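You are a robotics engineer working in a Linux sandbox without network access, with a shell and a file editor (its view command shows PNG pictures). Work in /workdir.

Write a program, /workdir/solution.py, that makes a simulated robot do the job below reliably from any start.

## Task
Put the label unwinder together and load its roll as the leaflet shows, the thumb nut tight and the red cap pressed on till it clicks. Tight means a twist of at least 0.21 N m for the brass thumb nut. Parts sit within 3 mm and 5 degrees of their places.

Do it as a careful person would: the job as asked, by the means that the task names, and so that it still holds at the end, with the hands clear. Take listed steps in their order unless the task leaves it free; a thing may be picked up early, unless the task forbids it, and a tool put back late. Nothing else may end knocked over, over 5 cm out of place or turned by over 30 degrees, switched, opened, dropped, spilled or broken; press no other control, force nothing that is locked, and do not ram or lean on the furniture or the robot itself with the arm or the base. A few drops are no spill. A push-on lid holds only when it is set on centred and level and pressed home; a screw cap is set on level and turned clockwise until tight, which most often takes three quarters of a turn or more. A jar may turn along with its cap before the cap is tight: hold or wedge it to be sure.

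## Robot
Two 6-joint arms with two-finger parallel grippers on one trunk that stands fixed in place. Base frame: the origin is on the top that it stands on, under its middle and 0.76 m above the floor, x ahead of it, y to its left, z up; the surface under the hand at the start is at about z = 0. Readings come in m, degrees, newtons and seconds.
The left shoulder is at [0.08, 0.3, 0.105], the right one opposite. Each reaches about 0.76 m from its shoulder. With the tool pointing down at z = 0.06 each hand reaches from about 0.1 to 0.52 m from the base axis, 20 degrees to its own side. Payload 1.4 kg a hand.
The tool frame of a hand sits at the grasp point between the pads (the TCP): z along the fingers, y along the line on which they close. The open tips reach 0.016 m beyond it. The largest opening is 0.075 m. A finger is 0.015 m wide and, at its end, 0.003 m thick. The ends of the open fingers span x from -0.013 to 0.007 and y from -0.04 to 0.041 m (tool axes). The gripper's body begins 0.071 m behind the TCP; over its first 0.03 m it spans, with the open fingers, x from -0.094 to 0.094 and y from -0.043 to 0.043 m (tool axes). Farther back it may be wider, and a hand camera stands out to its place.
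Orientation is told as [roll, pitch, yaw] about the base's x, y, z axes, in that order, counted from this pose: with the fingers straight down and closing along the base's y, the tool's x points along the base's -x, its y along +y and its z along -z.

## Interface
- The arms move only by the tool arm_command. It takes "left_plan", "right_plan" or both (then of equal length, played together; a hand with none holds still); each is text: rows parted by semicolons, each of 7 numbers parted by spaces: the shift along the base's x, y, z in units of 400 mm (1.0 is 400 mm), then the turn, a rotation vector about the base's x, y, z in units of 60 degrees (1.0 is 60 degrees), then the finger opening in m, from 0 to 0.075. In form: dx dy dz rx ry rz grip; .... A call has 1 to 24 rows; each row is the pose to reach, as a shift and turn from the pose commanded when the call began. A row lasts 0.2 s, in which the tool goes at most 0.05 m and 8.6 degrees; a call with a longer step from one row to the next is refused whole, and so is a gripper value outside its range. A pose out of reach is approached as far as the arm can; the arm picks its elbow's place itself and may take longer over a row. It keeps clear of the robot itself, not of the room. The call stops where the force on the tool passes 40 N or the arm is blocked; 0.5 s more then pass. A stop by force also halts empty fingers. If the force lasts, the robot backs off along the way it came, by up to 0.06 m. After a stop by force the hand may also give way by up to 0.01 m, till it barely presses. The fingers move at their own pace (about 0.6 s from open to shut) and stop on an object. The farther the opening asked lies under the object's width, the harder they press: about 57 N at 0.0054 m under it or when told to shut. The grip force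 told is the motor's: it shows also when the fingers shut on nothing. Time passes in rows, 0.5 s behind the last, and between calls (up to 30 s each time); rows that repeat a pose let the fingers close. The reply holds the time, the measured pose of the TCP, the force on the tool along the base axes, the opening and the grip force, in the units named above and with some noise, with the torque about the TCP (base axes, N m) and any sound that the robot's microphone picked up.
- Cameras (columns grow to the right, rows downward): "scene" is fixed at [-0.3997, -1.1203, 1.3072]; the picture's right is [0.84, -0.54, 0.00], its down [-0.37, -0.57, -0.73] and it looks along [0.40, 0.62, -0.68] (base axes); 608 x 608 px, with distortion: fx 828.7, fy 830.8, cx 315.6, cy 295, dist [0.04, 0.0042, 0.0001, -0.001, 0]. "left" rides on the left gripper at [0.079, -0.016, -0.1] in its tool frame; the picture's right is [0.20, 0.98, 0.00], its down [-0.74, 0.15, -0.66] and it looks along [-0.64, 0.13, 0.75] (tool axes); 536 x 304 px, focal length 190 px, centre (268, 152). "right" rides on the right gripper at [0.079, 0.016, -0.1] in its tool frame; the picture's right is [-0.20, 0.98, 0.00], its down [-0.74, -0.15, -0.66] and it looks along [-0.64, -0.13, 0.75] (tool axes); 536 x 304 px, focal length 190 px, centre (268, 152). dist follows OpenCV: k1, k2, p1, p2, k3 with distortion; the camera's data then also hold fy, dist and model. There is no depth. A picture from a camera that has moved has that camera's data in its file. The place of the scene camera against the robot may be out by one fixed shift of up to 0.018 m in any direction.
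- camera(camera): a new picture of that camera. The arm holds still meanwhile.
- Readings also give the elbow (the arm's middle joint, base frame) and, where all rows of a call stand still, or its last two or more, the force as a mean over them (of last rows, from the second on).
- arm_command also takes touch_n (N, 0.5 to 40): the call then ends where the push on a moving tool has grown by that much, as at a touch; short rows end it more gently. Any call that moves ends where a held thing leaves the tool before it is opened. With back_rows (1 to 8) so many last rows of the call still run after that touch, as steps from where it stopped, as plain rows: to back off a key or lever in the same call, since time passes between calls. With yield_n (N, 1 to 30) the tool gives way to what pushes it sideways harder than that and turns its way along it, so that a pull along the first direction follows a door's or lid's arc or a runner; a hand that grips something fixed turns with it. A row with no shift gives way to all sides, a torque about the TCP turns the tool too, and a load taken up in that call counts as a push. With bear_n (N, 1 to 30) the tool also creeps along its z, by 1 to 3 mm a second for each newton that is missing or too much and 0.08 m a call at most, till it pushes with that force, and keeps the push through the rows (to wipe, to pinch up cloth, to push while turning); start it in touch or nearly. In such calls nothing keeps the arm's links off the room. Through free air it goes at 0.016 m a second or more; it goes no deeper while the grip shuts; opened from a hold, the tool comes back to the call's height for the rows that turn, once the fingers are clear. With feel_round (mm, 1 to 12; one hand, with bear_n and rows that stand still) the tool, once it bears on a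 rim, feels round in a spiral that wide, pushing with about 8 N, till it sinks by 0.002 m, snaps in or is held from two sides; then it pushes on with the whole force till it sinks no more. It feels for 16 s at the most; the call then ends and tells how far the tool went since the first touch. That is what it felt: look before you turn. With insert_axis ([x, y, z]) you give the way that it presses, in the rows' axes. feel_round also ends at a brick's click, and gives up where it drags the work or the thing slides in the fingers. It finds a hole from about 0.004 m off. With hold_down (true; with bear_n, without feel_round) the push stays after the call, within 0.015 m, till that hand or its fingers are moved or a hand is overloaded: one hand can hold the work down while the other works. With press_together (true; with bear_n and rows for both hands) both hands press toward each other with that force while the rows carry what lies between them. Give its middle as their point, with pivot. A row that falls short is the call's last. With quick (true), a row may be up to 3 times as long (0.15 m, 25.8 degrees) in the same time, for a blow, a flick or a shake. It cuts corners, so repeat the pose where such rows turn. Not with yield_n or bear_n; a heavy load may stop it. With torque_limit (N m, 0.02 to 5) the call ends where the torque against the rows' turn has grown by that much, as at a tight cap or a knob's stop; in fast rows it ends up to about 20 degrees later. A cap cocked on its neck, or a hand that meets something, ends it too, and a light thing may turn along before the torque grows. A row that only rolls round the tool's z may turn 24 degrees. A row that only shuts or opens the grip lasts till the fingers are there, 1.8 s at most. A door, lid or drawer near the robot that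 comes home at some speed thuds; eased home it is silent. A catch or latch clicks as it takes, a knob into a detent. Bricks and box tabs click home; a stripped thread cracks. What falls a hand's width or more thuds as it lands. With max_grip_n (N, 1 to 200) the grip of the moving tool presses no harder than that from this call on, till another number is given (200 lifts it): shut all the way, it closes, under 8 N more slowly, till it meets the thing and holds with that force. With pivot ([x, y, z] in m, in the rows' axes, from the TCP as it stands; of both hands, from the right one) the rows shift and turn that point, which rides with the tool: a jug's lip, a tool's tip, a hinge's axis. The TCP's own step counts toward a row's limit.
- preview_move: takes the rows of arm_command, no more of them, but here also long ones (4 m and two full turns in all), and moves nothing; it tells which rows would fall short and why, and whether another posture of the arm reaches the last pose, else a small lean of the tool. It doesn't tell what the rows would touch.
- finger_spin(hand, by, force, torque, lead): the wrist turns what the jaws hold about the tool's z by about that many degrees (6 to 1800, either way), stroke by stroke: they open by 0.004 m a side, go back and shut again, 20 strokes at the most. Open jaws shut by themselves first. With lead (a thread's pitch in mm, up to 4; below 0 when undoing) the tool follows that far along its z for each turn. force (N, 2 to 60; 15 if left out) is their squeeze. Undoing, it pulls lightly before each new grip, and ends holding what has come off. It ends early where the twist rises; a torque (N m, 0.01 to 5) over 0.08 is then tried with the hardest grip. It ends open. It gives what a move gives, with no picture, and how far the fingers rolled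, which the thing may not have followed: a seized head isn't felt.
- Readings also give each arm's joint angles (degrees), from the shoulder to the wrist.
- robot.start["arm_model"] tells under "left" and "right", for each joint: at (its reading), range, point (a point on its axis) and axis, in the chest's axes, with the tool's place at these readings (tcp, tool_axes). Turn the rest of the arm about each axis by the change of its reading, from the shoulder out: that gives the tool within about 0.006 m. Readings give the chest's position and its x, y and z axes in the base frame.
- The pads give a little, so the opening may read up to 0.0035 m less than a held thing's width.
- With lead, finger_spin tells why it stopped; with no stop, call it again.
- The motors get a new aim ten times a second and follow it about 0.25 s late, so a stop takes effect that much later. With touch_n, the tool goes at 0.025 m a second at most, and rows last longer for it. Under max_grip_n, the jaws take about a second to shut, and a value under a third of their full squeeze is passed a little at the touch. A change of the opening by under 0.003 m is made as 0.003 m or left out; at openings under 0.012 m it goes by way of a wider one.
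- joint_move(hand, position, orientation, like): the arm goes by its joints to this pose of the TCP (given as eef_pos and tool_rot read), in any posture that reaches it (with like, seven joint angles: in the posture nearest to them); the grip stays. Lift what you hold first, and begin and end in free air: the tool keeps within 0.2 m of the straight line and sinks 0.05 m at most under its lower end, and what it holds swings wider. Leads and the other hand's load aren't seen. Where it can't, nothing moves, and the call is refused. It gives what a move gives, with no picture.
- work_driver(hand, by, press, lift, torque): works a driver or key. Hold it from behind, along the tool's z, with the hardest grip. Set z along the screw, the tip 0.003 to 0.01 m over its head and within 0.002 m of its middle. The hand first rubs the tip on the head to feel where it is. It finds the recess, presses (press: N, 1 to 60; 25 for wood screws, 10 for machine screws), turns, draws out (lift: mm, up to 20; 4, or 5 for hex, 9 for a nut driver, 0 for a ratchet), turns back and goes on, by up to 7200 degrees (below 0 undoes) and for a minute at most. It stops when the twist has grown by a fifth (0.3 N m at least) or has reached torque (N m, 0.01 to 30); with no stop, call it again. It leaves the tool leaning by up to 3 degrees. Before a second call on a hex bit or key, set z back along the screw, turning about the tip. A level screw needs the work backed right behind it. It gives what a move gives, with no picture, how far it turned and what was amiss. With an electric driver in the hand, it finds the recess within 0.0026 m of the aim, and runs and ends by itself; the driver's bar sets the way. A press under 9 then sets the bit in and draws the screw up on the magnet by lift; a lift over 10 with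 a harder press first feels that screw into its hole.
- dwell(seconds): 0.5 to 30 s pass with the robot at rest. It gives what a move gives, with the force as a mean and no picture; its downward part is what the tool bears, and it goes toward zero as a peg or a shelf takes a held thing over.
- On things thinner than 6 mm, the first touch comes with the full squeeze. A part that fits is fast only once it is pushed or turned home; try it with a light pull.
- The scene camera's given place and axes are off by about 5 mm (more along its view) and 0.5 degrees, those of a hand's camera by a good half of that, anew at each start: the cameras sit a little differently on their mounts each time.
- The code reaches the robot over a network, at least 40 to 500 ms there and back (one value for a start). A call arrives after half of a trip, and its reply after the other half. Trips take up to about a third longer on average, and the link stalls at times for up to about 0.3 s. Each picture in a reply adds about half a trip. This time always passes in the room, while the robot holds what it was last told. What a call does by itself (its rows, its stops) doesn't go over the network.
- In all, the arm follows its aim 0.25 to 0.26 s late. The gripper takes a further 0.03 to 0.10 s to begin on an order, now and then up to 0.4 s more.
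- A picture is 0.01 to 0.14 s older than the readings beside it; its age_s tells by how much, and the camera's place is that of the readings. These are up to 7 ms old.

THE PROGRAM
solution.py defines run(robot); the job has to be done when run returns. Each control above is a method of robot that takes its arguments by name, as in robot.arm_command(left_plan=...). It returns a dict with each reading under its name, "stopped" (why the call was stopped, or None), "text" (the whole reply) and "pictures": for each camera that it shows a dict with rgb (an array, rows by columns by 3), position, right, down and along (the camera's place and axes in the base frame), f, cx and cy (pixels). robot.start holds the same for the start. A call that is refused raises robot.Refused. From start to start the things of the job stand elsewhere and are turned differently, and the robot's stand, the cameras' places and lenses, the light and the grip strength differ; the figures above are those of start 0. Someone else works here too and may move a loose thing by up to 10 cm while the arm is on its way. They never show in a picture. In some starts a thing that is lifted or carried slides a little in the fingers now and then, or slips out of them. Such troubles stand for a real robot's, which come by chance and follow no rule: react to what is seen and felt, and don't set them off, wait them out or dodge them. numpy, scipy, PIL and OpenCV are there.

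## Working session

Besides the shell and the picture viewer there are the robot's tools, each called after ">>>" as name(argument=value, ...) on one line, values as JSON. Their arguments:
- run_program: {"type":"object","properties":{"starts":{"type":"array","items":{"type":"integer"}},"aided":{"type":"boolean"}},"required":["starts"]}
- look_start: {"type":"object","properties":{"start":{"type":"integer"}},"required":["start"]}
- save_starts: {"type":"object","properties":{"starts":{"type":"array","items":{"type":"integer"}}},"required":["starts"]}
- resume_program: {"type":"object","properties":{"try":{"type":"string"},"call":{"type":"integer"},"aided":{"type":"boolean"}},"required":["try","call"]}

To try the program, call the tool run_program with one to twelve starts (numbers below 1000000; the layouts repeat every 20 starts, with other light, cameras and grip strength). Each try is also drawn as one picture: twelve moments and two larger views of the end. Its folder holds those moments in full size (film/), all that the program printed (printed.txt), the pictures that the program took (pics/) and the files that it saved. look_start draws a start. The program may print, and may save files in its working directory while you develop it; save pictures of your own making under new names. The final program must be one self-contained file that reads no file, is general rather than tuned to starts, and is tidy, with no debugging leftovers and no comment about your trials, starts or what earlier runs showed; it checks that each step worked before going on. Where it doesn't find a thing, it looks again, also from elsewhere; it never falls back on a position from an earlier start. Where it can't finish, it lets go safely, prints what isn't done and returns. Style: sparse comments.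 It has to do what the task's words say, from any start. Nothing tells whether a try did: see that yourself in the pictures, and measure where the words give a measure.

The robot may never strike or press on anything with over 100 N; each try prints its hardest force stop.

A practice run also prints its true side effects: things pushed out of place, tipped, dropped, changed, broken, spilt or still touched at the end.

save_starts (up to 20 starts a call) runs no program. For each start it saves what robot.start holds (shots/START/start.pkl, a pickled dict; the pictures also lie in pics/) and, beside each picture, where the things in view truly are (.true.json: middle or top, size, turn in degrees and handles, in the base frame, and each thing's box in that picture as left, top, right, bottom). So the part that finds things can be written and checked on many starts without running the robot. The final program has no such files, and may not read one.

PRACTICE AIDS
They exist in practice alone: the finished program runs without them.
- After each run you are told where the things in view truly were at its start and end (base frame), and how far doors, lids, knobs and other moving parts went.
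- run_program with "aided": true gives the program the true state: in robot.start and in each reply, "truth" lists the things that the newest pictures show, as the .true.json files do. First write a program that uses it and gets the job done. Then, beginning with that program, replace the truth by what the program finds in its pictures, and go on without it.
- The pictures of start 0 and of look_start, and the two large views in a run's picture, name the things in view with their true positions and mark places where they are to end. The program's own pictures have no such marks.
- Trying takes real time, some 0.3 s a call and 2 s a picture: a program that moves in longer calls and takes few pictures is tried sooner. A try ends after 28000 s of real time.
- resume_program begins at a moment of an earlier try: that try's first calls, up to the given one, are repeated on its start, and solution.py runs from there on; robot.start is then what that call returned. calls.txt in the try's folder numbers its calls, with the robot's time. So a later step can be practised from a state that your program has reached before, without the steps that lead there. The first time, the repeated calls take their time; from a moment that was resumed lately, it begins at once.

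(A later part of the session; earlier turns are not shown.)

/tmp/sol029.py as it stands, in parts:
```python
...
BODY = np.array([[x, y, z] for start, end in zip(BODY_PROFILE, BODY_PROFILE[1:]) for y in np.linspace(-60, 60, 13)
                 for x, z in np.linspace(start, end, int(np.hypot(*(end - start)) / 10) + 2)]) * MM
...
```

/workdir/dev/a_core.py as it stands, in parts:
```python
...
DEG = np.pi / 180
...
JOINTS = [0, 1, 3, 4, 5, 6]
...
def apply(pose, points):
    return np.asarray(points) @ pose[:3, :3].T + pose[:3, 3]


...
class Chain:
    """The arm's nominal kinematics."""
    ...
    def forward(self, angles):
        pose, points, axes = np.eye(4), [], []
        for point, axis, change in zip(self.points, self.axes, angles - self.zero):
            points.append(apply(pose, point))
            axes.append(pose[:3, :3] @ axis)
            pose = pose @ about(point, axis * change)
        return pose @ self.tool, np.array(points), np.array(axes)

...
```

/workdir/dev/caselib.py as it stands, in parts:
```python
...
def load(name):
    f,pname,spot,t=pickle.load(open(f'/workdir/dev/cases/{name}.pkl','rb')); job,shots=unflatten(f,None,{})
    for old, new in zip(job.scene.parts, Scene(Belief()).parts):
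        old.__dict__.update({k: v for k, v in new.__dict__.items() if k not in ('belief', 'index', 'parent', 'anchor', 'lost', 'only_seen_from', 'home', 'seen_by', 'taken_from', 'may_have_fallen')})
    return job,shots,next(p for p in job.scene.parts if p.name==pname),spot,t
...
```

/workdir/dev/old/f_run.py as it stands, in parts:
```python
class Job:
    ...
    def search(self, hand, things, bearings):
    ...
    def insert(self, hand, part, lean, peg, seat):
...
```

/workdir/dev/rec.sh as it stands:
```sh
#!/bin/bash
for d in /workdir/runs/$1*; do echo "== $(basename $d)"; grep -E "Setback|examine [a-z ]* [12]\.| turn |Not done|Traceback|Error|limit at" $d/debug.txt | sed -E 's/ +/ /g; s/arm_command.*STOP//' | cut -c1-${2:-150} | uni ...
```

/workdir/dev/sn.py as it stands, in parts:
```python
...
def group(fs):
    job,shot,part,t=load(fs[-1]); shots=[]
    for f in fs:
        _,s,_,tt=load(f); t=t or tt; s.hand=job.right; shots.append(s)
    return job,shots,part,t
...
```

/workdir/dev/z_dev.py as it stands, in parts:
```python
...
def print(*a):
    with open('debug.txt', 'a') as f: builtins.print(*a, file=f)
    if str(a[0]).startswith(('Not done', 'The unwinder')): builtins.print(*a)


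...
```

```bash
cd /workdir/dev && cat a_core.py b_vision.py c_find.py d_hand.py e_job.py f_run.py z_dev.py > /tmp/lib.py && python3 - <<'E'
import pickle,sys
sys.path.insert(0,'/tmp')
from lib import *
import builtins
L=pickle.load(open('/workdir/runs/029_start19/log.pkl','rb'))
ch=Chain(L[0][2],'left')
for n in (148,206):
    o=L[n][2]; a=np.array(o['left_joint angles'])[JOINTS]*DEG
    p,pts,ax=ch.forward(a); builtins.print(p[:3,3].round(3)); builtins.print(pts.round(3)); builtins.print(ax.round(2))
E
grep -l "meet the robot" /workdir/runs/0*/debug.txt | head; python3 - <<'E'
import pickle,glob,re,collections
c=collections.Counter()
for f in sorted(glob.glob('/workdir/runs/02*/log.pkl')):
    L=pickle.load(open(f,'rb'))
    for n,(name,k,o) in enumerate(L):
        if name in('camera','start'): continue
        m=re.search(r'(left|right) hand out of reach[^(]*\(row \d+: ([^;]*);([^)]*)',o['text'])
        if m:
            h=m.group(1); print(f.split('/')[3],n,h,m.group(2),m.group(3),o[h+'_eef_pos'],o[h+'_tool_rot'])
E
```

```text
[0.178 0.059 0.069]
[[0.06  0.3   0.064]
 [0.06  0.28  0.105]
 [0.06  0.313 0.367]
 [0.065 0.08  0.272]
 [0.066 0.03  0.205]
 [0.095 0.067 0.179]]
[[ 0.    0.   -1.  ]
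 [ 1.    0.02  0.  ]
 [ 1.    0.02 -0.  ]
 [ 1.    0.02 -0.  ]
 [ 0.02 -0.99  0.14]
 [-0.82  0.06  0.56]]
[0.162 0.055 0.108]
[[0.06  0.3   0.064]
 [0.061 0.28  0.105]
 [0.06  0.29  0.369]
 [0.069 0.042 0.326]
 [0.07  0.008 0.25 ]
 [0.095 0.05  0.229]]
[[ 0.    0.   -1.  ]
 [ 1.    0.03  0.  ]
 [ 1.    0.03 -0.  ]
 [ 1.    0.03  0.  ]
 [ 0.03 -1.   -0.07]
 [-0.74 -0.07  0.67]]
020_start24 99 left joint 4 at its end (1 is at the shoulder)  short by 0.014 m and 0.0 degrees [0.267, -0.0523, 0.1314] [1.0, -5.2, -59.0]
020_start24 208 left joint 4 at its end (1 is at the shoulder)  short by 0.015 m and 0.0 degrees [0.265, -0.0751, 0.1167] [1.1, -5.6, -60.2]
020_start24 636 right joint 4 at its end (1 is at the shoulder)  short by 0.008 m and 0.0 degrees [0.3133, -0.1133, 0.1391] [0.3, 4.6, 38.8]
020_start24 686 right joint 4 at its end (1 is at the shoulder)  short by 0.007 m and 0.0 degrees [0.2981, -0.0743, 0.1223] [0.6, 7.0, 46.6]
020_start24 711 right joint 4 at its end (1 is at the shoulder)  short by 0.02 m and 0.0 degrees [0.2839, 0.0013, 0.1075] [5.1, 3.8, 117.3]
020_start24 738 left joint 4 at its end (1 is at the shoulder)  short by 0.019 m and 0.0 degrees [0.2661, -0.072, 0.1269] [1.6, -6.7, -59.7]
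020_start24 739 left joint 4 at its end (1 is at the shoulder)  short by 0.011 m and 0.0 degrees [0.2671, -0.0729, 0.1285] [1.6, -7.2, -59.7]
020_start24 740 left joint 4 at its end (1 is at the shoulder)  short by 0.01 m and 0.0 degrees [0.2665, -0.0725, 0.1294] [1.6, -7.2, -59.7]
020_start24 766 right joint 4 at its end (1 is at the shoulder)  short by 0.006 m and 0.0 degrees [0.2617, -0.037, 0.1241] [3.0, 5.8, 76.6]
020_start24 785 right joint 4 at its end (1 is at the shoulder)  short by 0.004 m and 0.0 degrees [0.2771, -0.1135, 0.1458] [2.7, 5.3, 64.0]
020_start24 786 right joint 4 at its end (1 is at the shoulder)  short by 0.005 m and 0.0 degrees [0.2773, -0.1135, 0.1463] [2.7, 5.1, 63.9]
020_start26 367 right joint 4 at its end (1 is at the shoulder)  short by 0.008 m and 0.0 degrees [0.5148, -0.4902, 0.1307] [-0.6, -18.5, -21.2]
020_start26 368 right joint 4 at its end (1 is at the shoulder)  short by 0.011 m and 0.0 degrees [0.5194, -0.491, 0.1335] [-0.6, -19.7, -21.1]
020_start27 192 right joint 4 at its end (1 is at the shoulder)  short by 0.018 m and 0.0 degrees [0.4465, -0.4694, 0.1009] [-0.6, -1.8, -24.4]
020_start27 193 right joint 4 at its end (1 is at the shoulder)  short by 0.016 m and 0.0 degrees [0.4452, -0.469, 0.1006] [-0.6, -1.6, -24.4]
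020_start29 171 left joint 4 at its end (1 is at the shoulder)  short by 0.018 m and 0.0 degrees [0.4423, 0.1468, 0.1165] [-1.1, -2.8, -20.8]
020_start29 172 left joint 4 at its end (1 is at the shoulder)  short by 0.014 m and 0.0 degrees [0.4421, 0.147, 0.1167] [-1.1, -2.7, -20.8]
020_start29 204 right joint 4 at its end (1 is at the shoulder)  short by 0.005 m and 0.0 degrees [0.2613, 0.005, 0.1472] [0.6, -1.9, 53.8]
020_start31 178 left joint 4 at its end (1 is at the shoulder)  short by 0.011 m and 0.0 degrees [0.465, 0.1932, 0.1056] [-0.8, 3.8, 46.4]
020_start31 179 left joint 4 at its end (1 is at the shoulder)  short by 0.012 m and 0.0 degrees [0.4645, 0.1936, 0.1073] [-1.1, 3.5, 46.4]
020_start38 30 right joint 4 at its end (1 is at the shoulder)  short by 0.016 m and 0.0 degrees [0.3843, -0.5266, 0.1176] [-1.1, -0.6, -35.9]
020_start38 31 right joint 4 at its end (1 is at the shoulder)  short by 0.014 m and 0.0 degrees [0.3832, -0.5256, 0.1191] [-1.1, -0.5, -35.8]
020_start38 107 left joint 4 at its end (1 is at the shoulder)  short by 0.006 m and 0.0 degrees [0.2187, -0.0169, 0.145] [-1.5, -0.2, -62.5]
020_start38 197 left joint 4 at its end (1 is at the shoulder)  short by 0.006 m and 0.0 degrees [0.2366, -0.014, 0.1408] [-1.3, -0.1, -59.6]
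023_start0 150 right the arm would meet the robot's body  short by 0.005 m and 0.0 degrees [0.215, -0.2577, 0.0178] [1.1, 4.0, 16.7]
023_start0 178 right joint 4 at its end (1 is at the shoulder)  short by 0.009 m and 3.0 degrees [0.2196, -0.2567, 0.0441] [2.9, 47.7, 17.3]
023_start0 179 right joint 4 at its end (1 is at the shoulder)  short by 0.007 m and 3.0 degrees [0.2192, -0.2566, 0.0429] [2.9, 48.2, 17.3]
023_start0 180 right joint 4 at its end (1 is at the shoulder)  short by 0.008 m and 3.0 degrees [0.219, -0.2568, 0.0429] [2.9, 48.2, 17.3]
024_start1 300 left joint 4 at its end (1 is at the shoulder)  short by 0.013 m and 0.0 degrees [0.4406, 0.3716, 0.1369] [-1.6, -3.1, 12.2]
024_start1 301 left joint 4 at its end (1 is at the shoulder)  short by 0.01 m and 0.0 degrees [0.4414, 0.3719, 0.1379] [-1.6, -3.4, 12.2]
025_start11 252 right joint 4 at its end (1 is at the shoulder)  short by 0.002 m and 3.0 degrees [0.3676, -0.5639, 0.1532] [-7.9, -6.9, -35.9]
025_start11 253 right joint 4 at its end (1 is at the shoulder)  short by 0.002 m and 6.0 degrees [0.3679, -0.5641, 0.1528] [-8.2, -6.7, -35.9]
025_start11 254 right joint 4 at its end (1 is at the shoulder)  short by 0.007 m and 6.0 degrees [0.3681, -0.5633, 0.1514] [-8.9, -6.4, -36.1]
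025_start11 418 right joint 4 at its end (1 is at the shoulder)  short by 0.019 m and 0.0 degrees [0.3655, -0.564, 0.1146] [0.0, -1.0, -37.0]
025_start16 68 right joint 4 at its end (1 is at the shoulder)  short by 0.024 m and 5.0 degrees [0.377, -0.4102, 0.1563] [6.1, -2.4, -13.1]
025_start16 69 right joint 4 at its end (1 is at the shoulder)  short by 0.028 m and 6.0 degrees [0.3778, -0.41, 0.154] [6.6, -2.1, -13.2]
025_start16 70 right joint 4 at its end (1 is at the shoulder)  short by 0.031 m and 6.0 degrees [0.3816, -0.4116, 0.1513] [7.1, -2.1, -13.2]
025_start2 39 right joint 4 at its end (1 is at the shoulder)  short by 0.002 m and 6.0 degrees [0.327, -0.5537, 0.159] [-13.3, -7.7, -43.4]
025_start2 40 right joint 4 at its end (1 is at the shoulder)  short by 0.005 m and 6.0 degrees [0.3271, -0.5539, 0.1586] [-13.5, -7.6, -43.3]
025_start2 41 right joint 4 at its end (1 is at the shoulder)  short by 0.006 m and 3.0 degrees [0.3251, -0.5511, 0.1472] [-15.5, -5.7, -43.7]
025_start2 70 right joint 4 at its end (1 is at the shoulder)  short by 0.003 m and 5.0 degrees [0.3271, -0.5527, 0.1572] [10.8, -6.6, -42.1]
025_start2 71 right joint 4 at its end (1 is at the shoulder)  short by 0.005 m and 6.0 degrees [0.3274, -0.5532, 0.1567] [11.5, -6.6, -42.3]
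025_start2 72 right joint 4 at its end (1 is at the shoulder)  short by 0.015 m and 7.0 degrees [0.3258, -0.5518, 0.152] [12.2, -5.5, -42.3]
025_start2 612 left the arm can't take that pose from this posture  short by 0.006 m and 2.0 degrees [0.6018, 0.2634, 0.0817] [-16.0, -5.3, 65.5]
025_start7 74 right the arm would meet the robot's body  short by 0.008 m and 5.0 degrees [0.1709, -0.2336, 0.0817] [9.7, -4.3, -35.1]
025_start7 75 right the arm would meet the robot's body  short by 0.007 m and 5.0 degrees [0.1709, -0.2336, 0.0815] [9.8, -4.4, -35.2]
025_start7 172 right joint 4 at its end (1 is at the shoulder)  short by 0.001 m and 6.0 degrees [0.3874, -0.4658, 0.1563] [9.9, -3.6, -28.5]
025_start7 173 right joint 4 at its end (1 is at the shoulder)  short by 0.001 m and 6.0 degrees [0.3875, -0.4656, 0.156] [10.2, -3.4, -28.6]
025_start7 174 right joint 4 at its end (1 is at the shoulder)  short by 0.01 m and 6.0 degrees [0.3863, -0.4651, 0.1522] [11.0, -2.5, -28.8]
025_start7 217 right joint 4 at its end (1 is at the shoulder)  short by 0.01 m and 7.0 degrees [0.4216, -0.4397, 0.154] [-8.6, -5.9, -22.4]
025_start7 218 right joint 4 at its end (1 is at the shoulder)  short by 0.01 m and 7.0 degrees [0.4213, -0.4399, 0.1542] [-8.7, -5.8, -22.4]
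025_start7 219 right joint 4 at its end (1 is at the shoulder)  short by 0.013 m and 6.0 degrees [0.4185, -0.4402, 0.1496] [-9.7, -4.8, -22.6]
025_start7 247 right joint 4 at its end (1 is at the shoulder)  short by 0.005 m and 6.0 degrees [0.4055, -0.455, 0.155] [10.7, -4.6, -26.2]
025_start7 248 right joint 4 at its end (1 is at the shoulder)  short by 0.005 m and 6.0 degrees [0.4058, -0.4551, 0.1547] [10.7, -4.6, -26.2]
025_start7 249 right joint 4 at its end (1 is at the shoulder)  short by 0.011 m and 6.0 degrees [0.4041, -0.4545, 0.1515] [11.6, -3.9, -26.3]
025_start7 408 right the arm would meet the robot's body  short by 0.014 m and 3.0 degrees [0.1745, -0.163, 0.0552] [4.9, -44.3, 13.7]
025_start7 409 right the arm would meet the robot's body  short by 0.012 m and 3.0 degrees [0.1745, -0.163, 0.0552] [4.9, -44.3, 13.7]
025_start7 410 right the arm would meet the robot's body  short by 0.012 m and 3.0 degrees [0.1745, -0.163, 0.0552] [4.9, -44.3, 13.7]
025_start7 411 right the arm would meet the robot's body  short by 0.004 m and 0.0 degrees [0.1745, -0.163, 0.0552] [4.9, -44.3, 13.7]
025_start7 445 right the arm would meet the robot's body  short by 0.008 m and 4.0 degrees [0.1192, -0.1811, 0.0764] [-0.2, -3.4, 125.7]
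025_start7 446 right the arm would meet the robot's body  short by 0.008 m and 5.0 degrees [0.1192, -0.1811, 0.0765] [-0.2, -3.4, 125.7]
025_start7 595 right joint 4 at its end (1 is at the shoulder)  short by 0.01 m and 0.0 degrees [0.4476, -0.4695, 0.1068] [0.9, -2.0, -45.4]
026_start18 39 right joint 4 at its end (1 is at the shoulder)  short by 0.006 m and 5.0 degrees [0.4354, -0.5976, 0.1592] [-6.0, -19.6, -38.1]
026_start18 40 right joint 4 at its end (1 is at the shoulder)  short by 0.007 m and 7.0 degrees [0.4354, -0.5977, 0.1567] [-6.0, -19.3, -38.2]
026_start18 41 right joint 4 at its end (1 is at the shoulder)  short by 0.01 m and 7.0 degrees [0.4384, -0.5987, 0.16] [-6.7, -20.3, -37.8]
026_start2 39 right joint 4 at its end (1 is at the shoulder)  short by 0.002 m and 6.0 degrees [0.3249, -0.553, 0.1587] [-13.4, -7.5, -43.5]
026_start2 40 right joint 4 at its end (1 is at the shoulder)  short by 0.005 m and 6.0 degrees [0.3245, -0.5526, 0.1568] [-13.6, -7.1, -43.6]
026_start2 41 right joint 4 at its end (1 is at the shoulder)  short by 0.01 m and 5.0 degrees [0.325, -0.5534, 0.1528] [-14.7, -6.7, -44.0]
026_start5 162 right the arm would meet the robot's body  short by 0.015 m and 3.0 degrees [0.0339, -0.0291, 0.1828] [-0.6, -16.7, 95.6]
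026_start5 163 right the arm would meet the robot's body  short by 0.011 m and 7.0 degrees [0.034, -0.0291, 0.1827] [-0.6, -16.7, 95.6]
026_start5 164 right the arm would meet the robot's body  short by 0.01 m and 7.0 degrees [0.034, -0.0291, 0.1827] [-0.6, -16.7, 95.6]
026_start5 166 right the arm would meet the robot's body  short by 0.029 m and 5.0 degrees [0.034, -0.0291, 0.1827] [-0.6, -16.7, 95.6]
026_start5 167 right the arm would meet the robot's body  short by 0.028 m and 4.0 degrees [0.034, -0.0291, 0.1827] [-0.6, -16.7, 95.6]
026_start5 169 right the arm would meet the robot's body  short by 0.029 m and 5.0 degrees [0.034, -0.0291, 0.1827] [-0.6, -16.7, 95.6]
026_start5 170 right the arm would meet the robot's body  short by 0.014 m and 8.0 degrees [0.034, -0.0291, 0.1827] [-0.6, -16.7, 95.6]
026_start5 172 right the arm would meet the robot's body  short by 0.031 m and 5.0 degrees [0.034, -0.0291, 0.1827] [-0.6, -16.7, 95.6]
026_start5 173 right the arm would meet the robot's body  short by 0.028 m and 4.0 degrees [0.034, -0.0291, 0.1827] [-0.6, -16.7, 95.6]
026_start5 177 right the arm would meet the robot's body  short by 0.026 m and 5.0 degrees [0.034, -0.0296, 0.1814] [-0.8, -15.9, 95.3]
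026_start5 178 right the arm would meet the robot's body  short by 0.011 m and 7.0 degrees [0.034, -0.0296, 0.1814] [-0.8, -15.9, 95.4]
026_start5 179 right the arm would meet the robot's body  short by 0.011 m and 7.0 degrees [0.034, -0.0296, 0.1814] [-0.8, -15.9, 95.4]
026_start5 181 right the arm would meet the robot's body  short by 0.025 m and 4.0 degrees [0.034, -0.0296, 0.1814] [-0.8, -15.9, 95.4]
026_start5 182 right the arm would meet the robot's body  short by 0.028 m and 4.0 degrees [0.034, -0.0296, 0.1814] [-0.8, -15.9, 95.4]
026_start5 184 right the arm would meet the robot's body  short by 0.024 m and 4.0 degrees [0.034, -0.0296, 0.1814] [-0.8, -15.9, 95.4]
026_start5 185 right the arm would meet the robot's body  short by 0.016 m and 7.0 degrees [0.034, -0.0296, 0.1814] [-0.8, -15.9, 95.4]
026_start5 187 right the arm would meet the robot's body  short by 0.024 m and 4.0 degrees [0.034, -0.0296, 0.1814] [-0.8, -15.9, 95.4]
026_start5 188 right the arm would meet the robot's body  short by 0.03 m and 4.0 degrees [0.034, -0.0296, 0.1814] [-0.8, -15.9, 95.4]
026_start5 242 right the arm would meet the robot's body  short by 0.028 m and 6.0 degrees [0.0349, -0.0291, 0.1813] [-0.8, -15.8, 95.3]
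026_start5 243 right the arm would meet the robot's body  short by 0.01 m and 8.0 degrees [0.0349, -0.0291, 0.1813] [-0.8, -15.8, 95.3]
026_start5 245 right the arm would meet the robot's body  short by 0.023 m and 3.0 degrees [0.0349, -0.0291, 0.1813] [-0.8, -15.8, 95.3]
026_start5 246 right the arm would meet the robot's body  short by 0.033 m and 5.0 degrees [0.0349, -0.0291, 0.1813] [-0.8, -15.8, 95.3]
026_start5 248 right the arm would meet the robot's body  short by 0.023 m and 3.0 degrees [0.0349, -0.0291, 0.1813] [-0.8, -15.8, 95.3]
026_start5 249 right the arm would meet the robot's body  short by 0.009 m and 6.0 degrees [0.0339, -0.0295, 0.1813] [-0.6, -15.8, 94.8]
026_start5 251 right the arm would meet the robot's body  short by 0.022 m and 4.0 degrees [0.0339, -0.0295, 0.1813] [-0.6, -15.8, 94.8]
026_start5 252 right the arm would meet the robot's body  short by 0.034 m and 5.0 degrees [0.0339, -0.0295, 0.1813] [-0.6, -15.8, 94.8]
026_start5 293 right the arm would meet the robot's body  short by 0.014 m and 3.0 degrees [0.0358, -0.0298, 0.1793] [-0.8, -15.8, 95.2]
026_start5 294 right the arm would meet the robot's body  short by 0.01 m and 8.0 degrees [0.0359, -0.0298, 0.1792] [-0.8, -15.8, 95.2]
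026_start5 296 right the arm would meet the robot's body  short by 0.034 m and 5.0 degrees [0.0359, -0.0298, 0.1792] [-0.8, -15.8, 95.2]
026_start5 297 right the arm would meet the robot's body  short by 0.026 m and 4.0 degrees [0.0359, -0.0298, 0.1792] [-0.8, -15.8, 95.2]
026_start5 299 right the arm would meet the robot's body  short by 0.031 m and 5.0 degrees [0.0359, -0.0298, 0.1792] [-0.8, -15.8, 95.2]
026_start5 300 right the arm would meet the robot's body  short by 0.012 m and 7.0 degrees [0.035, -0.0302, 0.1782] [-0.5, -15.9, 94.5]
026_start5 302 right the arm would meet the robot's body  short by 0.031 m and 5.0 degrees [0.0345, -0.0304, 0.1783] [-0.6, -15.9, 94.6]
026_start5 303 right the arm would meet the robot's body  short by 0.028 m and 4.0 degrees [0.0345, -0.0304, 0.1783] [-0.6, -15.9, 94.6]
027_start10 167 right joint 4 at its end (1 is at the shoulder)  short by 0.002 m and 5.0 degrees [0.2755, -0.5653, 0.1513] [-13.0, -3.6, -55.7]
027_start10 168 right joint 4 at its end (1 is at the shoulder)  short by 0.004 m and 7.0 degrees [0.2758, -0.5652, 0.1512] [-13.2, -3.6, -55.7]
027_start10 169 right joint 4 at its end (1 is at the shoulder)  short by 0.013 m and 6.0 degrees [0.2746, -0.5657, 0.1442] [-14.4, -2.7, -56.3]
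027_start10 171 right joint 4 at its end (1 is at the shoulder)  short by 0.004 m and 0.0 degrees [0.275, -0.5649, 0.1442] [-14.6, -2.6, -56.0]
027_start18 56 right joint 4 at its end (1 is at the shoulder)  short by 0.005 m and 5.0 degrees [0.4343, -0.6011, 0.1542] [-6.5, -19.1, -38.1]
027_start18 57 right joint 4 at its end (1 is at the shoulder)  short by 0.006 m and 7.0 degrees [0.4332, -0.6007, 0.1501] [-6.7, -18.3, -38.0]
027_start18 58 right joint 4 at its end (1 is at the shoulder)  short by 0.008 m and 6.0 degrees [0.4369, -0.6026, 0.1545] [-6.7, -19.7, -38.0]
027_start2 56 right joint 4 at its end (1 is at the shoulder)  short by 0.002 m and 6.0 degrees [0.3271, -0.5554, 0.1593] [-13.1, -7.9, -43.8]
027_start2 57 right joint 4 at its end (1 is at the shoulder)  short by 0.005 m and 6.0 degrees [0.3268, -0.5546, 0.158] [-13.5, -7.6, -43.6]
027_start2 58 right joint 4 at its end (1 is at the shoulder)  short by 0.005 m and 3.0 degrees [0.3234, -0.5512, 0.149] [-15.2, -5.8, -43.9]
027_start2 89 right joint 4 at its end (1 is at the shoulder)  short by 0.002 m and 5.0 degrees [0.3206, -0.5586, 0.1579] [11.0, -6.6, -43.8]
027_start2 90 right joint 4 at its end (1 is at the shoulder)  short by 0.006 m and 8.0 degrees [0.3208, -0.5591, 0.1572] [11.0, -6.6, -43.8]
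027_start2 91 right joint 4 at its end (1 is at the shoulder)  short by 0.016 m and 7.0 degrees [0.3204, -0.5586, 0.153] [11.9, -5.7, -43.9]
027_start6 37 right joint 4 at its end (1 is at the shoulder)  short by 0.008 m and 0.0 degrees [0.5165, -0.4928, 0.1324] [-0.4, -19.2, -21.0]
027_start6 38 right joint 4 at its end (1 is at the shoulder)  short by 0.008 m and 0.0 degrees [0.5128, -0.4907, 0.1323] [-0.7, -18.5, -20.9]
027_start6 199 right joint 4 at its end (1 is at the shoulder)  short by 0.001 m and 7.0 degrees [0.3751, -0.4636, 0.1565] [-13.0, -4.0, -25.3]
027_start6 200 right joint 4 at its end (1 is at the shoulder)  short by 0.002 m and 6.0 degrees [0.3762, -0.4647, 0.1557] [-13.2, -4.0, -25.3]
027_start6 201 right joint 4 at its end (1 is at the shoulder)  short by 0.015 m and 7.0 degrees [0.3754, -0.4637, 0.1517] [-14.1, -3.3, -25.7]
027_start6 235 right joint 4 at its end (1 is at the shoulder)  short by 0.001 m and 6.0 degrees [0.3727, -0.4749, 0.1531] [11.6, -4.2, -26.8]
027_start6 236 right joint 4 at its end (1 is at the shoulder)  short by 0.005 m and 7.0 degrees [0.373, -0.4747, 0.1529] [11.9, -4.2, -26.9]
027_start6 237 right joint 4 at its end (1 is at the shoulder)  short by 0.014 m and 7.0 degrees [0.3731, -0.474, 0.1488] [12.7, -3.6, -26.6]
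027_start9 101 right the arm would meet the robot's body  short by 0.011 m and 4.0 degrees [0.2327, -0.3735, 0.0716] [0.1, -54.1, 22.4]
027_start9 102 right the arm would meet the robot's body  short by 0.011 m and 4.0 degrees [0.2326, -0.3735, 0.0716] [0.2, -54.1, 22.3]
027_start9 103 right the arm would meet the robot's body  short by 0.011 m and 4.0 degrees [0.2326, -0.3735, 0.0716] [0.2, -54.1, 22.3]
027_start9 104 right the arm would meet the robot's body  short by 0.004 m and 0.0 degrees [0.2326, -0.3735, 0.0716] [0.2, -54.1, 22.3]
027_start9 212 right the arm would meet the robot's body  short by 0.005 m and 1.0 degrees [0.2275, -0.3562, 0.0676] [0.5, -51.7, 27.1]
027_start9 213 right the arm would meet the robot's body  short by 0.006 m and 2.0 degrees [0.2274, -0.3559, 0.0667] [0.8, -51.7, 26.9]
027_start9 214 right the arm would meet the robot's body  short by 0.006 m and 2.0 degrees [0.2274, -0.3559, 0.0667] [0.8, -51.7, 26.9]
027_start9 215 right the arm would meet the robot's body  short by 0.003 m and 0.0 degrees [0.2274, -0.3559, 0.0667] [0.8, -51.7, 26.9]
028_start44 466 right joint 4 at its end (1 is at the shoulder)  short by 0.006 m and 0.0 degrees [0.3323, -0.2022, 0.144] [1.2, 5.8, 30.2]
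028_start47 203 left joint 4 at its end (1 is at the shoulder)  short by 0.004 m and 0.0 degrees [0.4698, 0.2785, 0.13] [-1.5, -4.4, -3.9]
028_start47 204 left joint 4 at its end (1 is at the shoulder)  short by 0.017 m and 0.0 degrees [0.469, 0.2784, 0.1326] [-1.5, -4.4, -3.9]
028_start59 280 right joint 4 at its end (1 is at the shoulder)  short by 0.009 m and 0.0 degrees [0.2335, -0.4702, 0.1387] [-1.7, 12.3, -85.2]
028_start59 307 right joint 4 at its end (1 is at the shoulder)  short by 0.01 m and 0.0 degrees [0.2334, -0.4694, 0.1349] [-2.4, 13.1, -85.8]
028_start59 356 right joint 4 at its end (1 is at the shoulder)  short by 0.013 m and 0.0 degrees [0.2336, -0.4677, 0.1328] [-2.1, 14.4, -85.4]
029_start10 90 right joint 4 at its end (1 is at the shoulder)  short by 0.019 m and 4.0 degrees [0.3129, -0.5323, 0.1577] [-8.7, -4.1, -46.5]
029_start10 91 right joint 4 at its end (1 is at the shoulder)  short by 0.023 m and 6.0 degrees [0.3132, -0.5324, 0.1572] [-9.1, -4.1, -46.4]
029_start10 92 right joint 4 at its end (1 is at the shoulder)  short by 0.021 m and 6.0 degrees [0.3161, -0.5356, 0.1535] [-9.4, -3.9, -46.4]
029_start10 378 right joint 4 at its end (1 is at the shoulder)  short by 0.002 m and 4.0 degrees [0.33, -0.581, 0.157] [11.0, -6.8, -50.8]
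029_start10 379 right joint 4 at its end (1 is at the shoulder)  short by 0.002 m and 6.0 degrees [0.3313, -0.5825, 0.1556] [10.9, -6.7, -50.4]
029_start10 380 right joint 4 at its end (1 is at the shoulder)  short by 0.01 m and 6.0 degrees [0.3299, -0.581, 0.1519] [12.0, -5.8, -50.8]
029_start18 61 right joint 4 at its end (1 is at the shoulder)  short by 0.005 m and 5.0 degrees [0.4359, -0.6009, 0.1596] [-6.6, -20.1, -38.2]
029_start18 62 right joint 4 at its end (1 is at the shoulder)  short by 0.006 m and 7.0 degrees [0.437, -0.6011, 0.1562] [-6.8, -19.8, -38.0]
029_start18 63 right joint 4 at its end (1 is at the shoulder)  short by 0.008 m and 7.0 degrees [0.435, -0.5995, 0.1541] [-7.3, -19.1, -38.1]
029_start18 218 right joint 4 at its end (1 is at the shoulder)  short by 0.002 m and 9.0 degrees [0.3449, -0.5856, 0.1522] [7.5, -7.1, -46.4]
029_start18 219 right joint 4 at its end (1 is at the shoulder)  short by 0.002 m and 7.0 degrees [0.345, -0.5856, 0.1511] [7.7, -6.9, -46.5]
029_start18 220 right joint 4 at its end (1 is at the shoulder)  short by 0.009 m and 7.0 degrees [0.3452, -0.5847, 0.1498] [8.5, -6.6, -46.6]
029_start18 403 right joint 4 at its end (1 is at the shoulder)  short by 0.002 m and 4.0 degrees [0.4015, -0.6087, 0.1512] [-6.6, -15.1, -41.4]
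029_start18 404 right joint 4 at its end (1 is at the shoulder)  short by 0.002 m and 7.0 degrees [0.4041, -0.6105, 0.1508] [-6.9, -15.6, -41.7]
029_start18 405 right joint 4 at its end (1 is at the shoulder)  short by 0.008 m and 7.0 degrees [0.4032, -0.6093, 0.1511] [-7.1, -15.4, -41.5]
029_start19 148 left the arm would meet the robot's body  short by 0.007 m and 0.0 degrees [0.1777, 0.0596, 0.0688] [-2.6, -55.7, -1.1]
029_start19 205 left the arm would meet the robot's body  short by 0.01 m and 3.0 degrees [0.1616, 0.0547, 0.1084] [-2.4, -47.8, 8.8]
029_start19 206 left the arm would meet the robot's body  short by 0.013 m and 4.0 degrees [0.1616, 0.0548, 0.1084] [-2.4, -47.8, 8.8]
029_start19 243 left the arm would meet the robot's body  short by 0.008 m and 1.0 degrees [0.1586, 0.0427, 0.0435] [0.0, 32.2, -129.1]
029_start19 244 left the arm would meet the robot's body  short by 0.009 m and 1.0 degrees [0.1586, 0.0427, 0.0435] [0.0, 32.2, -129.1]
029_start19 245 left the arm would meet the robot's body  short by 0.009 m and 1.0 degrees [0.1586, 0.0427, 0.0435] [0.0, 32.2, -129.1]
029_start19 246 left the arm would meet the robot's body  short by 0.003 m and 0.0 degrees [0.1586, 0.0427, 0.0435] [0.0, 32.2, -129.1]
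029_start24 84 right joint 4 at its end (1 is at the shoulder)  short by 0.012 m and 2.0 degrees [0.2227, -0.501, 0.1584] [1.0, 4.3, -53.5]
029_start24 85 right joint 4 at its end (1 is at the shoulder)  short by 0.031 m and 6.0 degrees [0.2243, -0.5021, 0.1573] [1.6, 4.6, -53.5]
029_start24 86 right joint 4 at its end (1 is at the shoulder)  short by 0.019 m and 4.0 degrees [0.2285, -0.5082, 0.1525] [3.4, 5.3, -53.4]
029_start24 224 right joint 4 at its end (1 is at the shoulder)  short by 0.015 m and 0.0 degrees [0.1573, -0.5851, 0.1385] [-1.1, 6.1, -72.8]
029_start24 236 right joint 4 at its end (1 is at the shoulder)  short by 0.008 m and 0.0 degrees [0.1546, -0.5863, 0.142] [2.8, 5.4, -32.1]
029_start24 250 right joint 4 at its end (1 is at the shoulder)  short by 0.005 m and 0.0 degrees [0.1583, -0.5848, 0.1422] [-4.0, 4.3, -113.0]
029_start24 251 right joint 4 at its end (1 is at the shoulder)  short by 0.008 m and 0.0 degrees [0.1593, -0.584, 0.1428] [-4.0, 4.3, -112.9]
029_start24 350 right the arm would meet the robot's body  short by 0.005 m and 1.0 degrees [0.226, -0.3791, 0.0451] [7.2, -41.1, 10.2]
029_start24 351 right the arm would meet the robot's body  short by 0.008 m and 2.0 degrees [0.2261, -0.379, 0.0442] [7.6, -41.2, 10.0]
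029_start24 507 right joint 4 at its end (1 is at the shoulder)  short by 0.004 m and 6.0 degrees [0.2506, -0.5934, 0.1548] [-6.0, -1.6, -57.7]
029_start24 508 right joint 4 at its end (1 is at the shoulder)  short by 0.004 m and 7.0 degrees [0.2507, -0.594, 0.1529] [-6.3, -1.6, -57.7]
029_start24 509 right joint 4 at its end (1 is at the shoulder)  short by 0.005 m and 6.0 degrees [0.25, -0.5934, 0.1528] [-6.7, -1.4, -57.7]
029_start24 742 right joint 4 at its end (1 is at the shoulder)  short by 0.021 m and 0.0 degrees [0.2503, -0.5791, 0.1286] [-3.9, 3.9, -98.1]
029_start3 164 right joint 4 at its end (1 is at the shoulder)  short by 0.002 m and 8.0 degrees [0.3495, -0.5855, 0.1521] [4.7, -8.6, -39.6]
029_start3 165 right joint 4 at its end (1 is at the shoulder)  short by 0.001 m and 7.0 degrees [0.3494, -0.5851, 0.1515] [5.3, -8.5, -39.8]
029_start3 166 right joint 4 at its end (1 is at the shoulder)  short by 0.011 m and 7.0 degrees [0.348, -0.5849, 0.1483] [5.9, -7.9, -39.5]
029_start3 240 right the arm would meet the robot's body  short by 0.006 m and 1.0 degrees [0.0403, -0.0291, 0.1832] [-2.7, -16.6, 100.9]
029_start3 241 right the arm would meet the robot's body  short by 0.013 m and 8.0 degrees [0.0402, -0.0291, 0.1832] [-2.6, -16.6, 100.8]
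029_start3 243 right the arm would meet the robot's body  short by 0.034 m and 5.0 degrees [0.0402, -0.0291, 0.1832] [-2.6, -16.6, 100.8]
029_start3 244 right the arm would meet the robot's body  short by 0.035 m and 5.0 degrees [0.0402, -0.0291, 0.1832] [-2.6, -16.6, 100.8]
029_start3 246 right the arm would meet the robot's body  short by 0.034 m and 5.0 degrees [0.0402, -0.0291, 0.1832] [-2.6, -16.6, 100.8]
029_start3 247 right the arm would meet the robot's body  short by 0.018 m and 7.0 degrees [0.0388, -0.0297, 0.1824] [-2.5, -16.5, 100.4]
029_start3 249 right the arm would meet the robot's body  short by 0.035 m and 5.0 degrees [0.0387, -0.0297, 0.1824] [-2.5, -16.5, 100.4]
029_start3 250 right the arm would meet the robot's body  short by 0.034 m and 5.0 degrees [0.0387, -0.0297, 0.1824] [-2.5, -16.5, 100.4]
029_start3 263 right the arm would meet the robot's body  short by 0.004 m and 1.0 degrees [0.0405, -0.0262, 0.1821] [-2.8, -16.6, 100.7]
029_start3 264 right the arm would meet the robot's body  short by 0.006 m and 6.0 degrees [0.0321, -0.0252, 0.1788] [-4.4, -15.2, 110.6]
029_start3 265 right the arm would meet the robot's body  short by 0.008 m and 8.0 degrees [0.032, -0.0251, 0.1796] [-4.5, -15.3, 110.6]
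029_start3 267 right the arm would meet the robot's body  short by 0.01 m and 7.0 degrees [0.032, -0.0251, 0.1796] [-4.5, -15.3, 110.6]
029_start3 268 right the arm would meet the robot's body  short by 0.01 m and 7.0 degrees [0.032, -0.0251, 0.1796] [-4.5, -15.3, 110.6]
029_start3 273 left the arm would meet the robot's body  short by 0.017 m and 4.0 degrees [0.0355, 0.0493, 0.1783] [-0.5, -13.6, -94.8]
029_start3 274 left the arm would meet the robot's body  short by 0.005 m and 7.0 degrees [0.024, 0.0464, 0.1538] [-3.2, -4.7, -51.0]
029_start3 275 left the arm would meet the robot's body  short by 0.005 m and 7.0 degrees [0.0239, 0.0466, 0.1533] [-3.1, -4.6, -50.3]
029_start3 277 left the arm would meet the robot's body  short by 0.002 m and 7.0 degrees [0.0239, 0.0466, 0.1533] [-3.1, -4.6, -50.3]
029_start3 278 left the arm would meet the robot's body  short by 0.002 m and 7.0 degrees [0.0239, 0.0466, 0.1533] [-3.1, -4.6, -50.3]
029_start3 280 left the arm would meet the robot's body  short by 0.002 m and 10.0 degrees [0.0258, 0.0484, 0.1504] [-2.4, -4.3, -55.2]
029_start3 281 left the arm would meet the robot's body  short by 0.001 m and 8.0 degrees [0.0258, 0.0484, 0.1504] [-2.5, -4.3, -55.2]
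029_start3 283 left the arm would meet the robot's body  short by 0.002 m and 7.0 degrees [0.0258, 0.0484, 0.1504] [-2.5, -4.3, -55.2]
029_start3 284 left the arm would meet the robot's body  short by 0.002 m and 7.0 degrees [0.0258, 0.0484, 0.1504] [-2.5, -4.3, -55.2]
029_start3 286 left the arm would meet the robot's body  short by 0.003 m and 3.0 degrees [0.0268, 0.049, 0.1663] [-2.7, -9.7, -78.7]
029_start3 626 right joint 4 at its end (1 is at the shoulder)  short by 0.005 m and 0.0 degrees [0.4166, -0.6044, 0.1162] [-5.7, 2.9, 45.1]
```

View /workdir/start0/pics/000_scene.png

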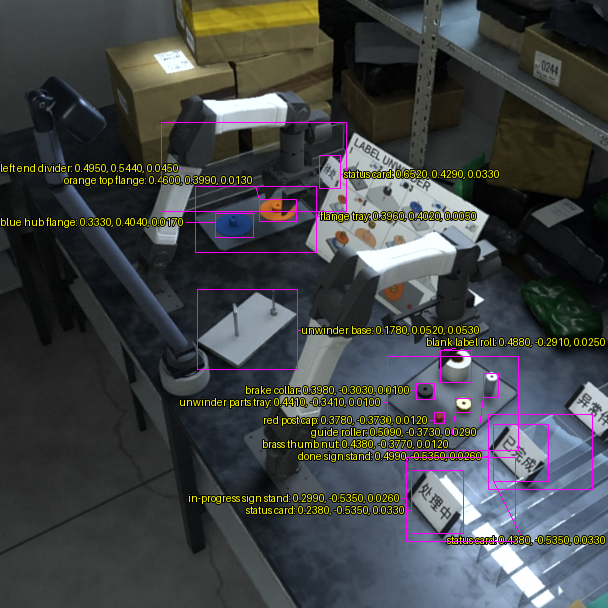

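```bash
cd /workdir/dev && cat > t38.py <<'E'
import pickle,sys,glob,re
sys.path.insert(0,'/tmp')
from lib import *
import builtins
P=builtins.print
def seg(a,b,c):
    a,b=a[:2]-c,b[:2]-c; t=np.clip(-a@(b-a)/((b-a)@(b-a)+1e-9),0,1); return np.linalg.norm(a+t*(b-a))
rows=[]
for f in sorted(glob.glob('/workdir/runs/02*/log.pkl')):
    L=pickle.load(open(f,'rb'))
    if 'arm_model' not in L[0][2]: continue
    ch={s:Chain(L[0][2],s) for s in('left','right')}
    last=None
    for n,(name,k,o) in enumerate(L):
        if name!='arm_command': continue
        h='left' if 'left_plan' in k else 'right'
        if o[h+'_eef_pos'][0]>.25 or abs(o[h+'_eef_pos'][1])>.15: continue
        a=np.array(o[h+'_joint angles'])[JOINTS]*DEG; p,pts,ax=ch[h].forward(a)
        c=np.zeros(2)
        d=[seg(pts[i],pts[i+1],c) for i in (2,3,4)]+[np.linalg.norm(apply(p,BODY)[:,:2],axis=1).min()]
        bad='meet the robot' in o['text']
        key=(f,tuple(np.round(d,2)),bad)
        if key!=last: rows.append((min(d[:3]),bad,f.split('/')[3],n,h,np.round(d,3)))
        last=key
for r in sorted(rows,key=lambda r:r[0]):
    if r[1] or r[0]<.1: P(*r[1:])
E
python3 t38.py | head -50
```

```text
True 029_start3 264 right [0.056 0.016 0.016 0.004]
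True 026_start5 177 right [0.063 0.028 0.028 0.002]
True 026_start5 162 right [0.066 0.029 0.029 0.   ]
True 026_start5 242 right [0.063 0.029 0.029 0.002]
True 029_start3 240 right [0.067 0.03  0.03  0.002]
True 026_start5 293 right [0.064 0.03  0.03  0.002]
True 029_start3 263 right [0.065 0.03  0.03  0.001]
True 029_start3 273 left [0.074 0.034 0.034 0.004]
True 029_start3 286 left [0.061 0.034 0.034 0.001]
True 029_start3 274 left [0.062 0.05  0.05  0.003]
True 029_start19 205 left [0.08  0.07  0.07  0.003]
True 029_start19 148 left [0.103 0.073 0.073 0.011]
False 029_start19 146 left [0.103 0.073 0.073 0.012]
True 029_start19 243 left [0.077 0.119 0.1   0.037]
False 029_start19 239 left [0.077 0.118 0.1   0.036]
False 029_start19 207 left [0.091 0.081 0.081 0.004]
False 026_start5 51 right [0.109 0.091 0.091 0.055]
False 026_start13 211 left [0.1   0.101 0.1   0.033]
```

```bash
cd /workdir/dev && python3 - <<'E'
import pickle
for f in ('prev1.pkl','prev2.pkl'):
    d=pickle.load(open(f,'rb')); print(type(d),len(d))
    items=list(d.items()) if isinstance(d,dict) else d
    for it in items[:2]+items[-2:]: print(str(it)[:700])
E
grep -n "preview" *.py | head -5; ./rec.sh 029_start9 | head -20; ./rec.sh 029_start3 | tail -30
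```

```text
<class 'tuple'> 2
[0.22  0.213 0.206 0.199 0.192 0.185 0.178 0.171 0.164 0.157 0.15  0.143
 0.136 0.129 0.122 0.115 0.108 0.101 0.094 0.087 0.08  0.073 0.066]
[(0.025, 0, 0, "right hand would fall short: row 10, 11, 12, 13, 14, 15, 16, 17, 18, 19, 20, 21, 22, 23 (row 10: the arm would meet the robot's body; short by 0.005 m and 0.0 degrees; no clear posture reaches the last pose from here)"), (0.025, 0, 30, "right hand would fall short: row 11, 12, 13, 14, 15, 16, 17, 18, 19, 20, 21, 22, 23 (row 11: the arm would meet the robot's body; short by 0.007 m and 0.0 degrees; no clear posture reaches the last pose from here)"), (0.025, 0, -30, "right hand would fall short: row 21, 22, 23 (row 21: the arm would meet the robot's body; short by 0.008 m and 0.0 degrees; no clear posture reaches the last pose from here; it does with the tool turned by [-8.0, 
[0.22  0.213 0.206 0.199 0.192 0.185 0.178 0.171 0.164 0.157 0.15  0.143
 0.136 0.129 0.122 0.115 0.108 0.101 0.094 0.087 0.08  0.073 0.066]
[(0.025, 0, 0, "right hand would fall short: row 10, 11, 12, 13, 14, 15, 16, 17, 18, 19, 20, 21, 22, 23 (row 10: the arm would meet the robot's body; short by 0.005 m and 0.0 degrees; no clear posture reaches the last pose from here)"), (0.025, 0, 30, "right hand would fall short: row 11, 12, 13, 14, 15, 16, 17, 18, 19, 20, 21, 22, 23 (row 11: the arm would meet the robot's body; short by 0.007 m and 0.0 degrees; no clear posture reaches the last pose from here)"), (0.025, 0, -30, "right hand would fall short: row 21, 22, 23 (row 21: the arm would meet the robot's body; short by 0.008 m and 0.0 degrees; no clear posture reaches the last pose from here; it does with the tool turned by [-8.0, 
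<class 'tuple'> 2
[0.19  0.183 0.176 0.169 0.162 0.155 0.148 0.141 0.134 0.127 0.12  0.113
 0.106 0.099 0.092 0.085 0.078 0.071 0.064 0.057 0.05  0.043 0.036]
[(0.035, 0, 0, "right hand would fall short: row 7, 8, 9, 10, 11, 12, 13, 14, 15, 16, 17, 18, 19, 20, 21, 22, 23 (row 7: the arm would meet the robot's body; short by 0.01 m and 0.0 degrees; no clear posture reaches the last pose from here)"), (0.035, 0, 40, "right hand would fall short: row 10, 11, 12, 13, 14, 15, 16, 17, 18, 19, 20, 21, 22, 23 (row 10: the arm would meet the robot's body; short by 0.007 m and 0.0 degrees; no clear posture reaches the last pose from here)"), (0.035, 0, -40, "right hand would fall short: row 16, 17, 18, 19, 20, 21, 22, 23 (row 16: the arm would meet the robot's body; short by 0.009 m and 0.0 degrees; no clear posture reaches the last pose from here)"), (0.03
[0.19  0.183 0.176 0.169 0.162 0.155 0.148 0.141 0.134 0.127 0.12  0.113
 0.106 0.099 0.092 0.085 0.078 0.071 0.064 0.057 0.05  0.043 0.036]
[(0.035, 0, 0, "right hand would fall short: row 7, 8, 9, 10, 11, 12, 13, 14, 15, 16, 17, 18, 19, 20, 21, 22, 23 (row 7: the arm would meet the robot's body; short by 0.01 m and 0.0 degrees; no clear posture reaches the last pose from here)"), (0.035, 0, 40, "right hand would fall short: row 10, 11, 12, 13, 14, 15, 16, 17, 18, 19, 20, 21, 22, 23 (row 10: the arm would meet the robot's body; short by 0.007 m and 0.0 degrees; no clear posture reaches the last pose from here)"), (0.035, 0, -40, "right hand would fall short: row 16, 17, 18, 19, 20, 21, 22, 23 (row 16: the arm would meet the robot's body; short by 0.009 m and 0.0 degrees; no clear posture reaches the last pose from here)"), (0.03
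x8.py:13:                o = robot.r.preview_move(right_plan="; ".join(" ".join(f"{v:.5f}" for v in row) for row in rows))
x9.py:23:def previews(job):
x9.py:32:                o = job.robot.r.preview_move(right_plan="; ".join(" ".join(f"{v:.5f}" for v in row) for row in rows))
x9.py:57:    if robot.start['truth'] and rng.random() < 2 and abs(DEV['T']['flange tray']['centre'][0] - .406) < .004: previews(job)
== 029_start9
Setback: TEST DROP guide roller.
#68 examine guide roller 1.69 [ 360.4 -345.5 9.9] [ 0.84 -0.54 0.01] true ([0.368, -0.344, 0.011], 90)
#76 examine guide roller 1.61 [ 359.9 -345.7 11.1] [-0.85 0.53 -0.01] true ([0.368, -0.344, 0.011], 90)
Setback: the guide roller cannot be turned upright.
#85 examine guide roller 1.67 [ 360.1 -346.1 9.3] [ 0.84 -0.54 0. ] true ([0.368, -0.344, 0.011], 90)
#93 examine guide roller 1.70 [ 359.4 -345.3 12.1] [-0.85 0.53 -0.01] true ([0.368, -0.344, 0.011], 90)
Setback: the guide roller cannot be turned upright.
#103 examine guide roller 1.72 [ 359.9 -345.9 9.1] [ 0.84 -0.54 0.03] true ([0.368, -0.344, 0.011], 90)
#111 examine guide roller 1.61 [ 359.2 -345.5 11.5] [-0.84 0.54 -0.02] true ([0.368, -0.344, 0.011], 90)
Setback: the guide roller cannot be turned upright.
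#120 examine guide roller 1.69 [ 360.2 -346.1 8.9] [ 0.84 -0.54 0. ] true ([0.368, -0.344, 0.011], 90)
#128 examine guide roller 1.52 [ 359.2 -346.3 11.7] [-0.84 0.54 -0.04] true ([0.368, -0.344, 0.011], 90)
Setback: the guide roller cannot be turned upright.
#137 examine guide roller 1.78 [ 360. -346.2 9.6] [ 0.85 -0.53 0.02] true ([0.368, -0.344, 0.011], 90)
#145 examine guide roller 1.64 [ 359. -345.7 11.9] [-0.85 0.53 0. ] true ([0.368, -0.344, 0.011], 90)
Setback: the guide roller cannot be turned upright.
#76 examine guide roller 1.55 [ 183.8 -339.3 11.7] [-0.97 0.23 -0.01] true ([0.191, -0.347, 0.01], 90)
#78 turn right -34.0 55.63 [ 0.28 -0.316 0. ] 60.0
#106 examine guide roller 1.81 [ 279.4 -316.7 27.6] [-0.01 0. 1. ] true ([0.287, -0.326, 0.025], 0)
#114 examine guide roller 1.57 [ 280.8 -316.8 26.9] [-0.01 0. 1. ] true ([0.287, -0.326, 0.025], 0)
Setback: TEST DROP red cap.
#172 examine red cap 1.64 [ 367.9 -565.2 17.4] [0.01 0.02 1. ] true ([0.373, -0.577, 0.012], 0)
#180 examine red cap 1.60 [ 368.7 -567.6 13.2] [ 0. -0. 1.] true ([0.373, -0.577, 0.012], 0)
Setback: TEST DROP red cap.
#201 examine red cap 1.12 [ 414.7 -611.3 9.8] [-0.08 0.68 -0.73] true ([0.464, -0.38, 0.012], 90)
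#223 examine red cap 1.20 [ 530.9 -593.3 17.7] [-0.69 -0.1 -0.72] true ([0.464, -0.38, 0.012], 90)
#239 examine red cap 1.10 [-61. -3. 20.7] [-0.42 -0.91 0.09] true ([0.464, -0.38, 0.012], 90)
#251 examine red cap 1.14 [-54.9 6.4 15.6] [-0.96 -0.26 -0. ] true ([0.464, -0.38, 0.012], 90)
#262 turn right -34.0 47.9 [ 0.28 -0.316 0. ] 75.0
Setback: the right arm was held up.
#271 examine red cap 1.26 [20.2 50.4 6.9] [0.91 0.41 0.02] true ([0.464, -0.38, 0.012], 90)
#293 examine red cap 1.13 [ 326.6 -472.8 12. ] [-0.11 0.66 -0.75] true ([0.464, -0.38, 0.012], 90)
#316 examine red cap 1.23 [ 530.9 -595.7 17.7] [-0.68 -0.09 -0.73] true ([0.464, -0.38, 0.012], 90)
Setback: the red cap was not found.
#392 examine red cap 1.33 [ 529.6 -622.1 10.2] [-0.41 0.64 -0.65] true ([0.464, -0.38, 0.012], 90)
#399 examine red cap 1.26 [ 530.7 -597.7 18.2] [-0.71 -0.06 -0.71] true ([0.464, -0.38, 0.012], 90)
Setback: the red cap was not found.
Setback: TEST DROP thumb nut.
#514 examine thumb nut 1.87 [ 357.7 -322. 14.1] [-0.08 0.01 1. ] true ([0.365, -0.333, 0.008], 180)
#522 examine thumb nut 1.75 [ 359.1 -321.2 9.8] [ 0.01 0.05 -1. ] true ([0.365, -0.333, 0.008], 180)
#525 turn right 47.9 -34.0 [ 0.28 -0.316 0. ] 60.0
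#554 examine thumb nut 1.40 [ 287. -318. 19.3] [-0.6 -0.8 0.04] true ([0.297, -0.329, 0.014], 90)
#562 examine thumb nut 1.53 [ 290.2 -318.8 15.2] [-0.54 -0.84 0. ] true ([0.297, -0.329, 0.014], 90)
#564 turn right -34.0 47.65 [ 0.3 -0.276 0. ] 60.0
#593 examine thumb nut 1.86 [ 293.5 -279.7 15. ] [-0.02 -0.01 1. ] true ([0.305, -0.29, 0.008], 0)
#601 examine thumb nut 1.65 [ 298.4 -280.1 8.4] [-0.01 0. 1. ] true ([0.305, -0.29, 0.008], 0)
```

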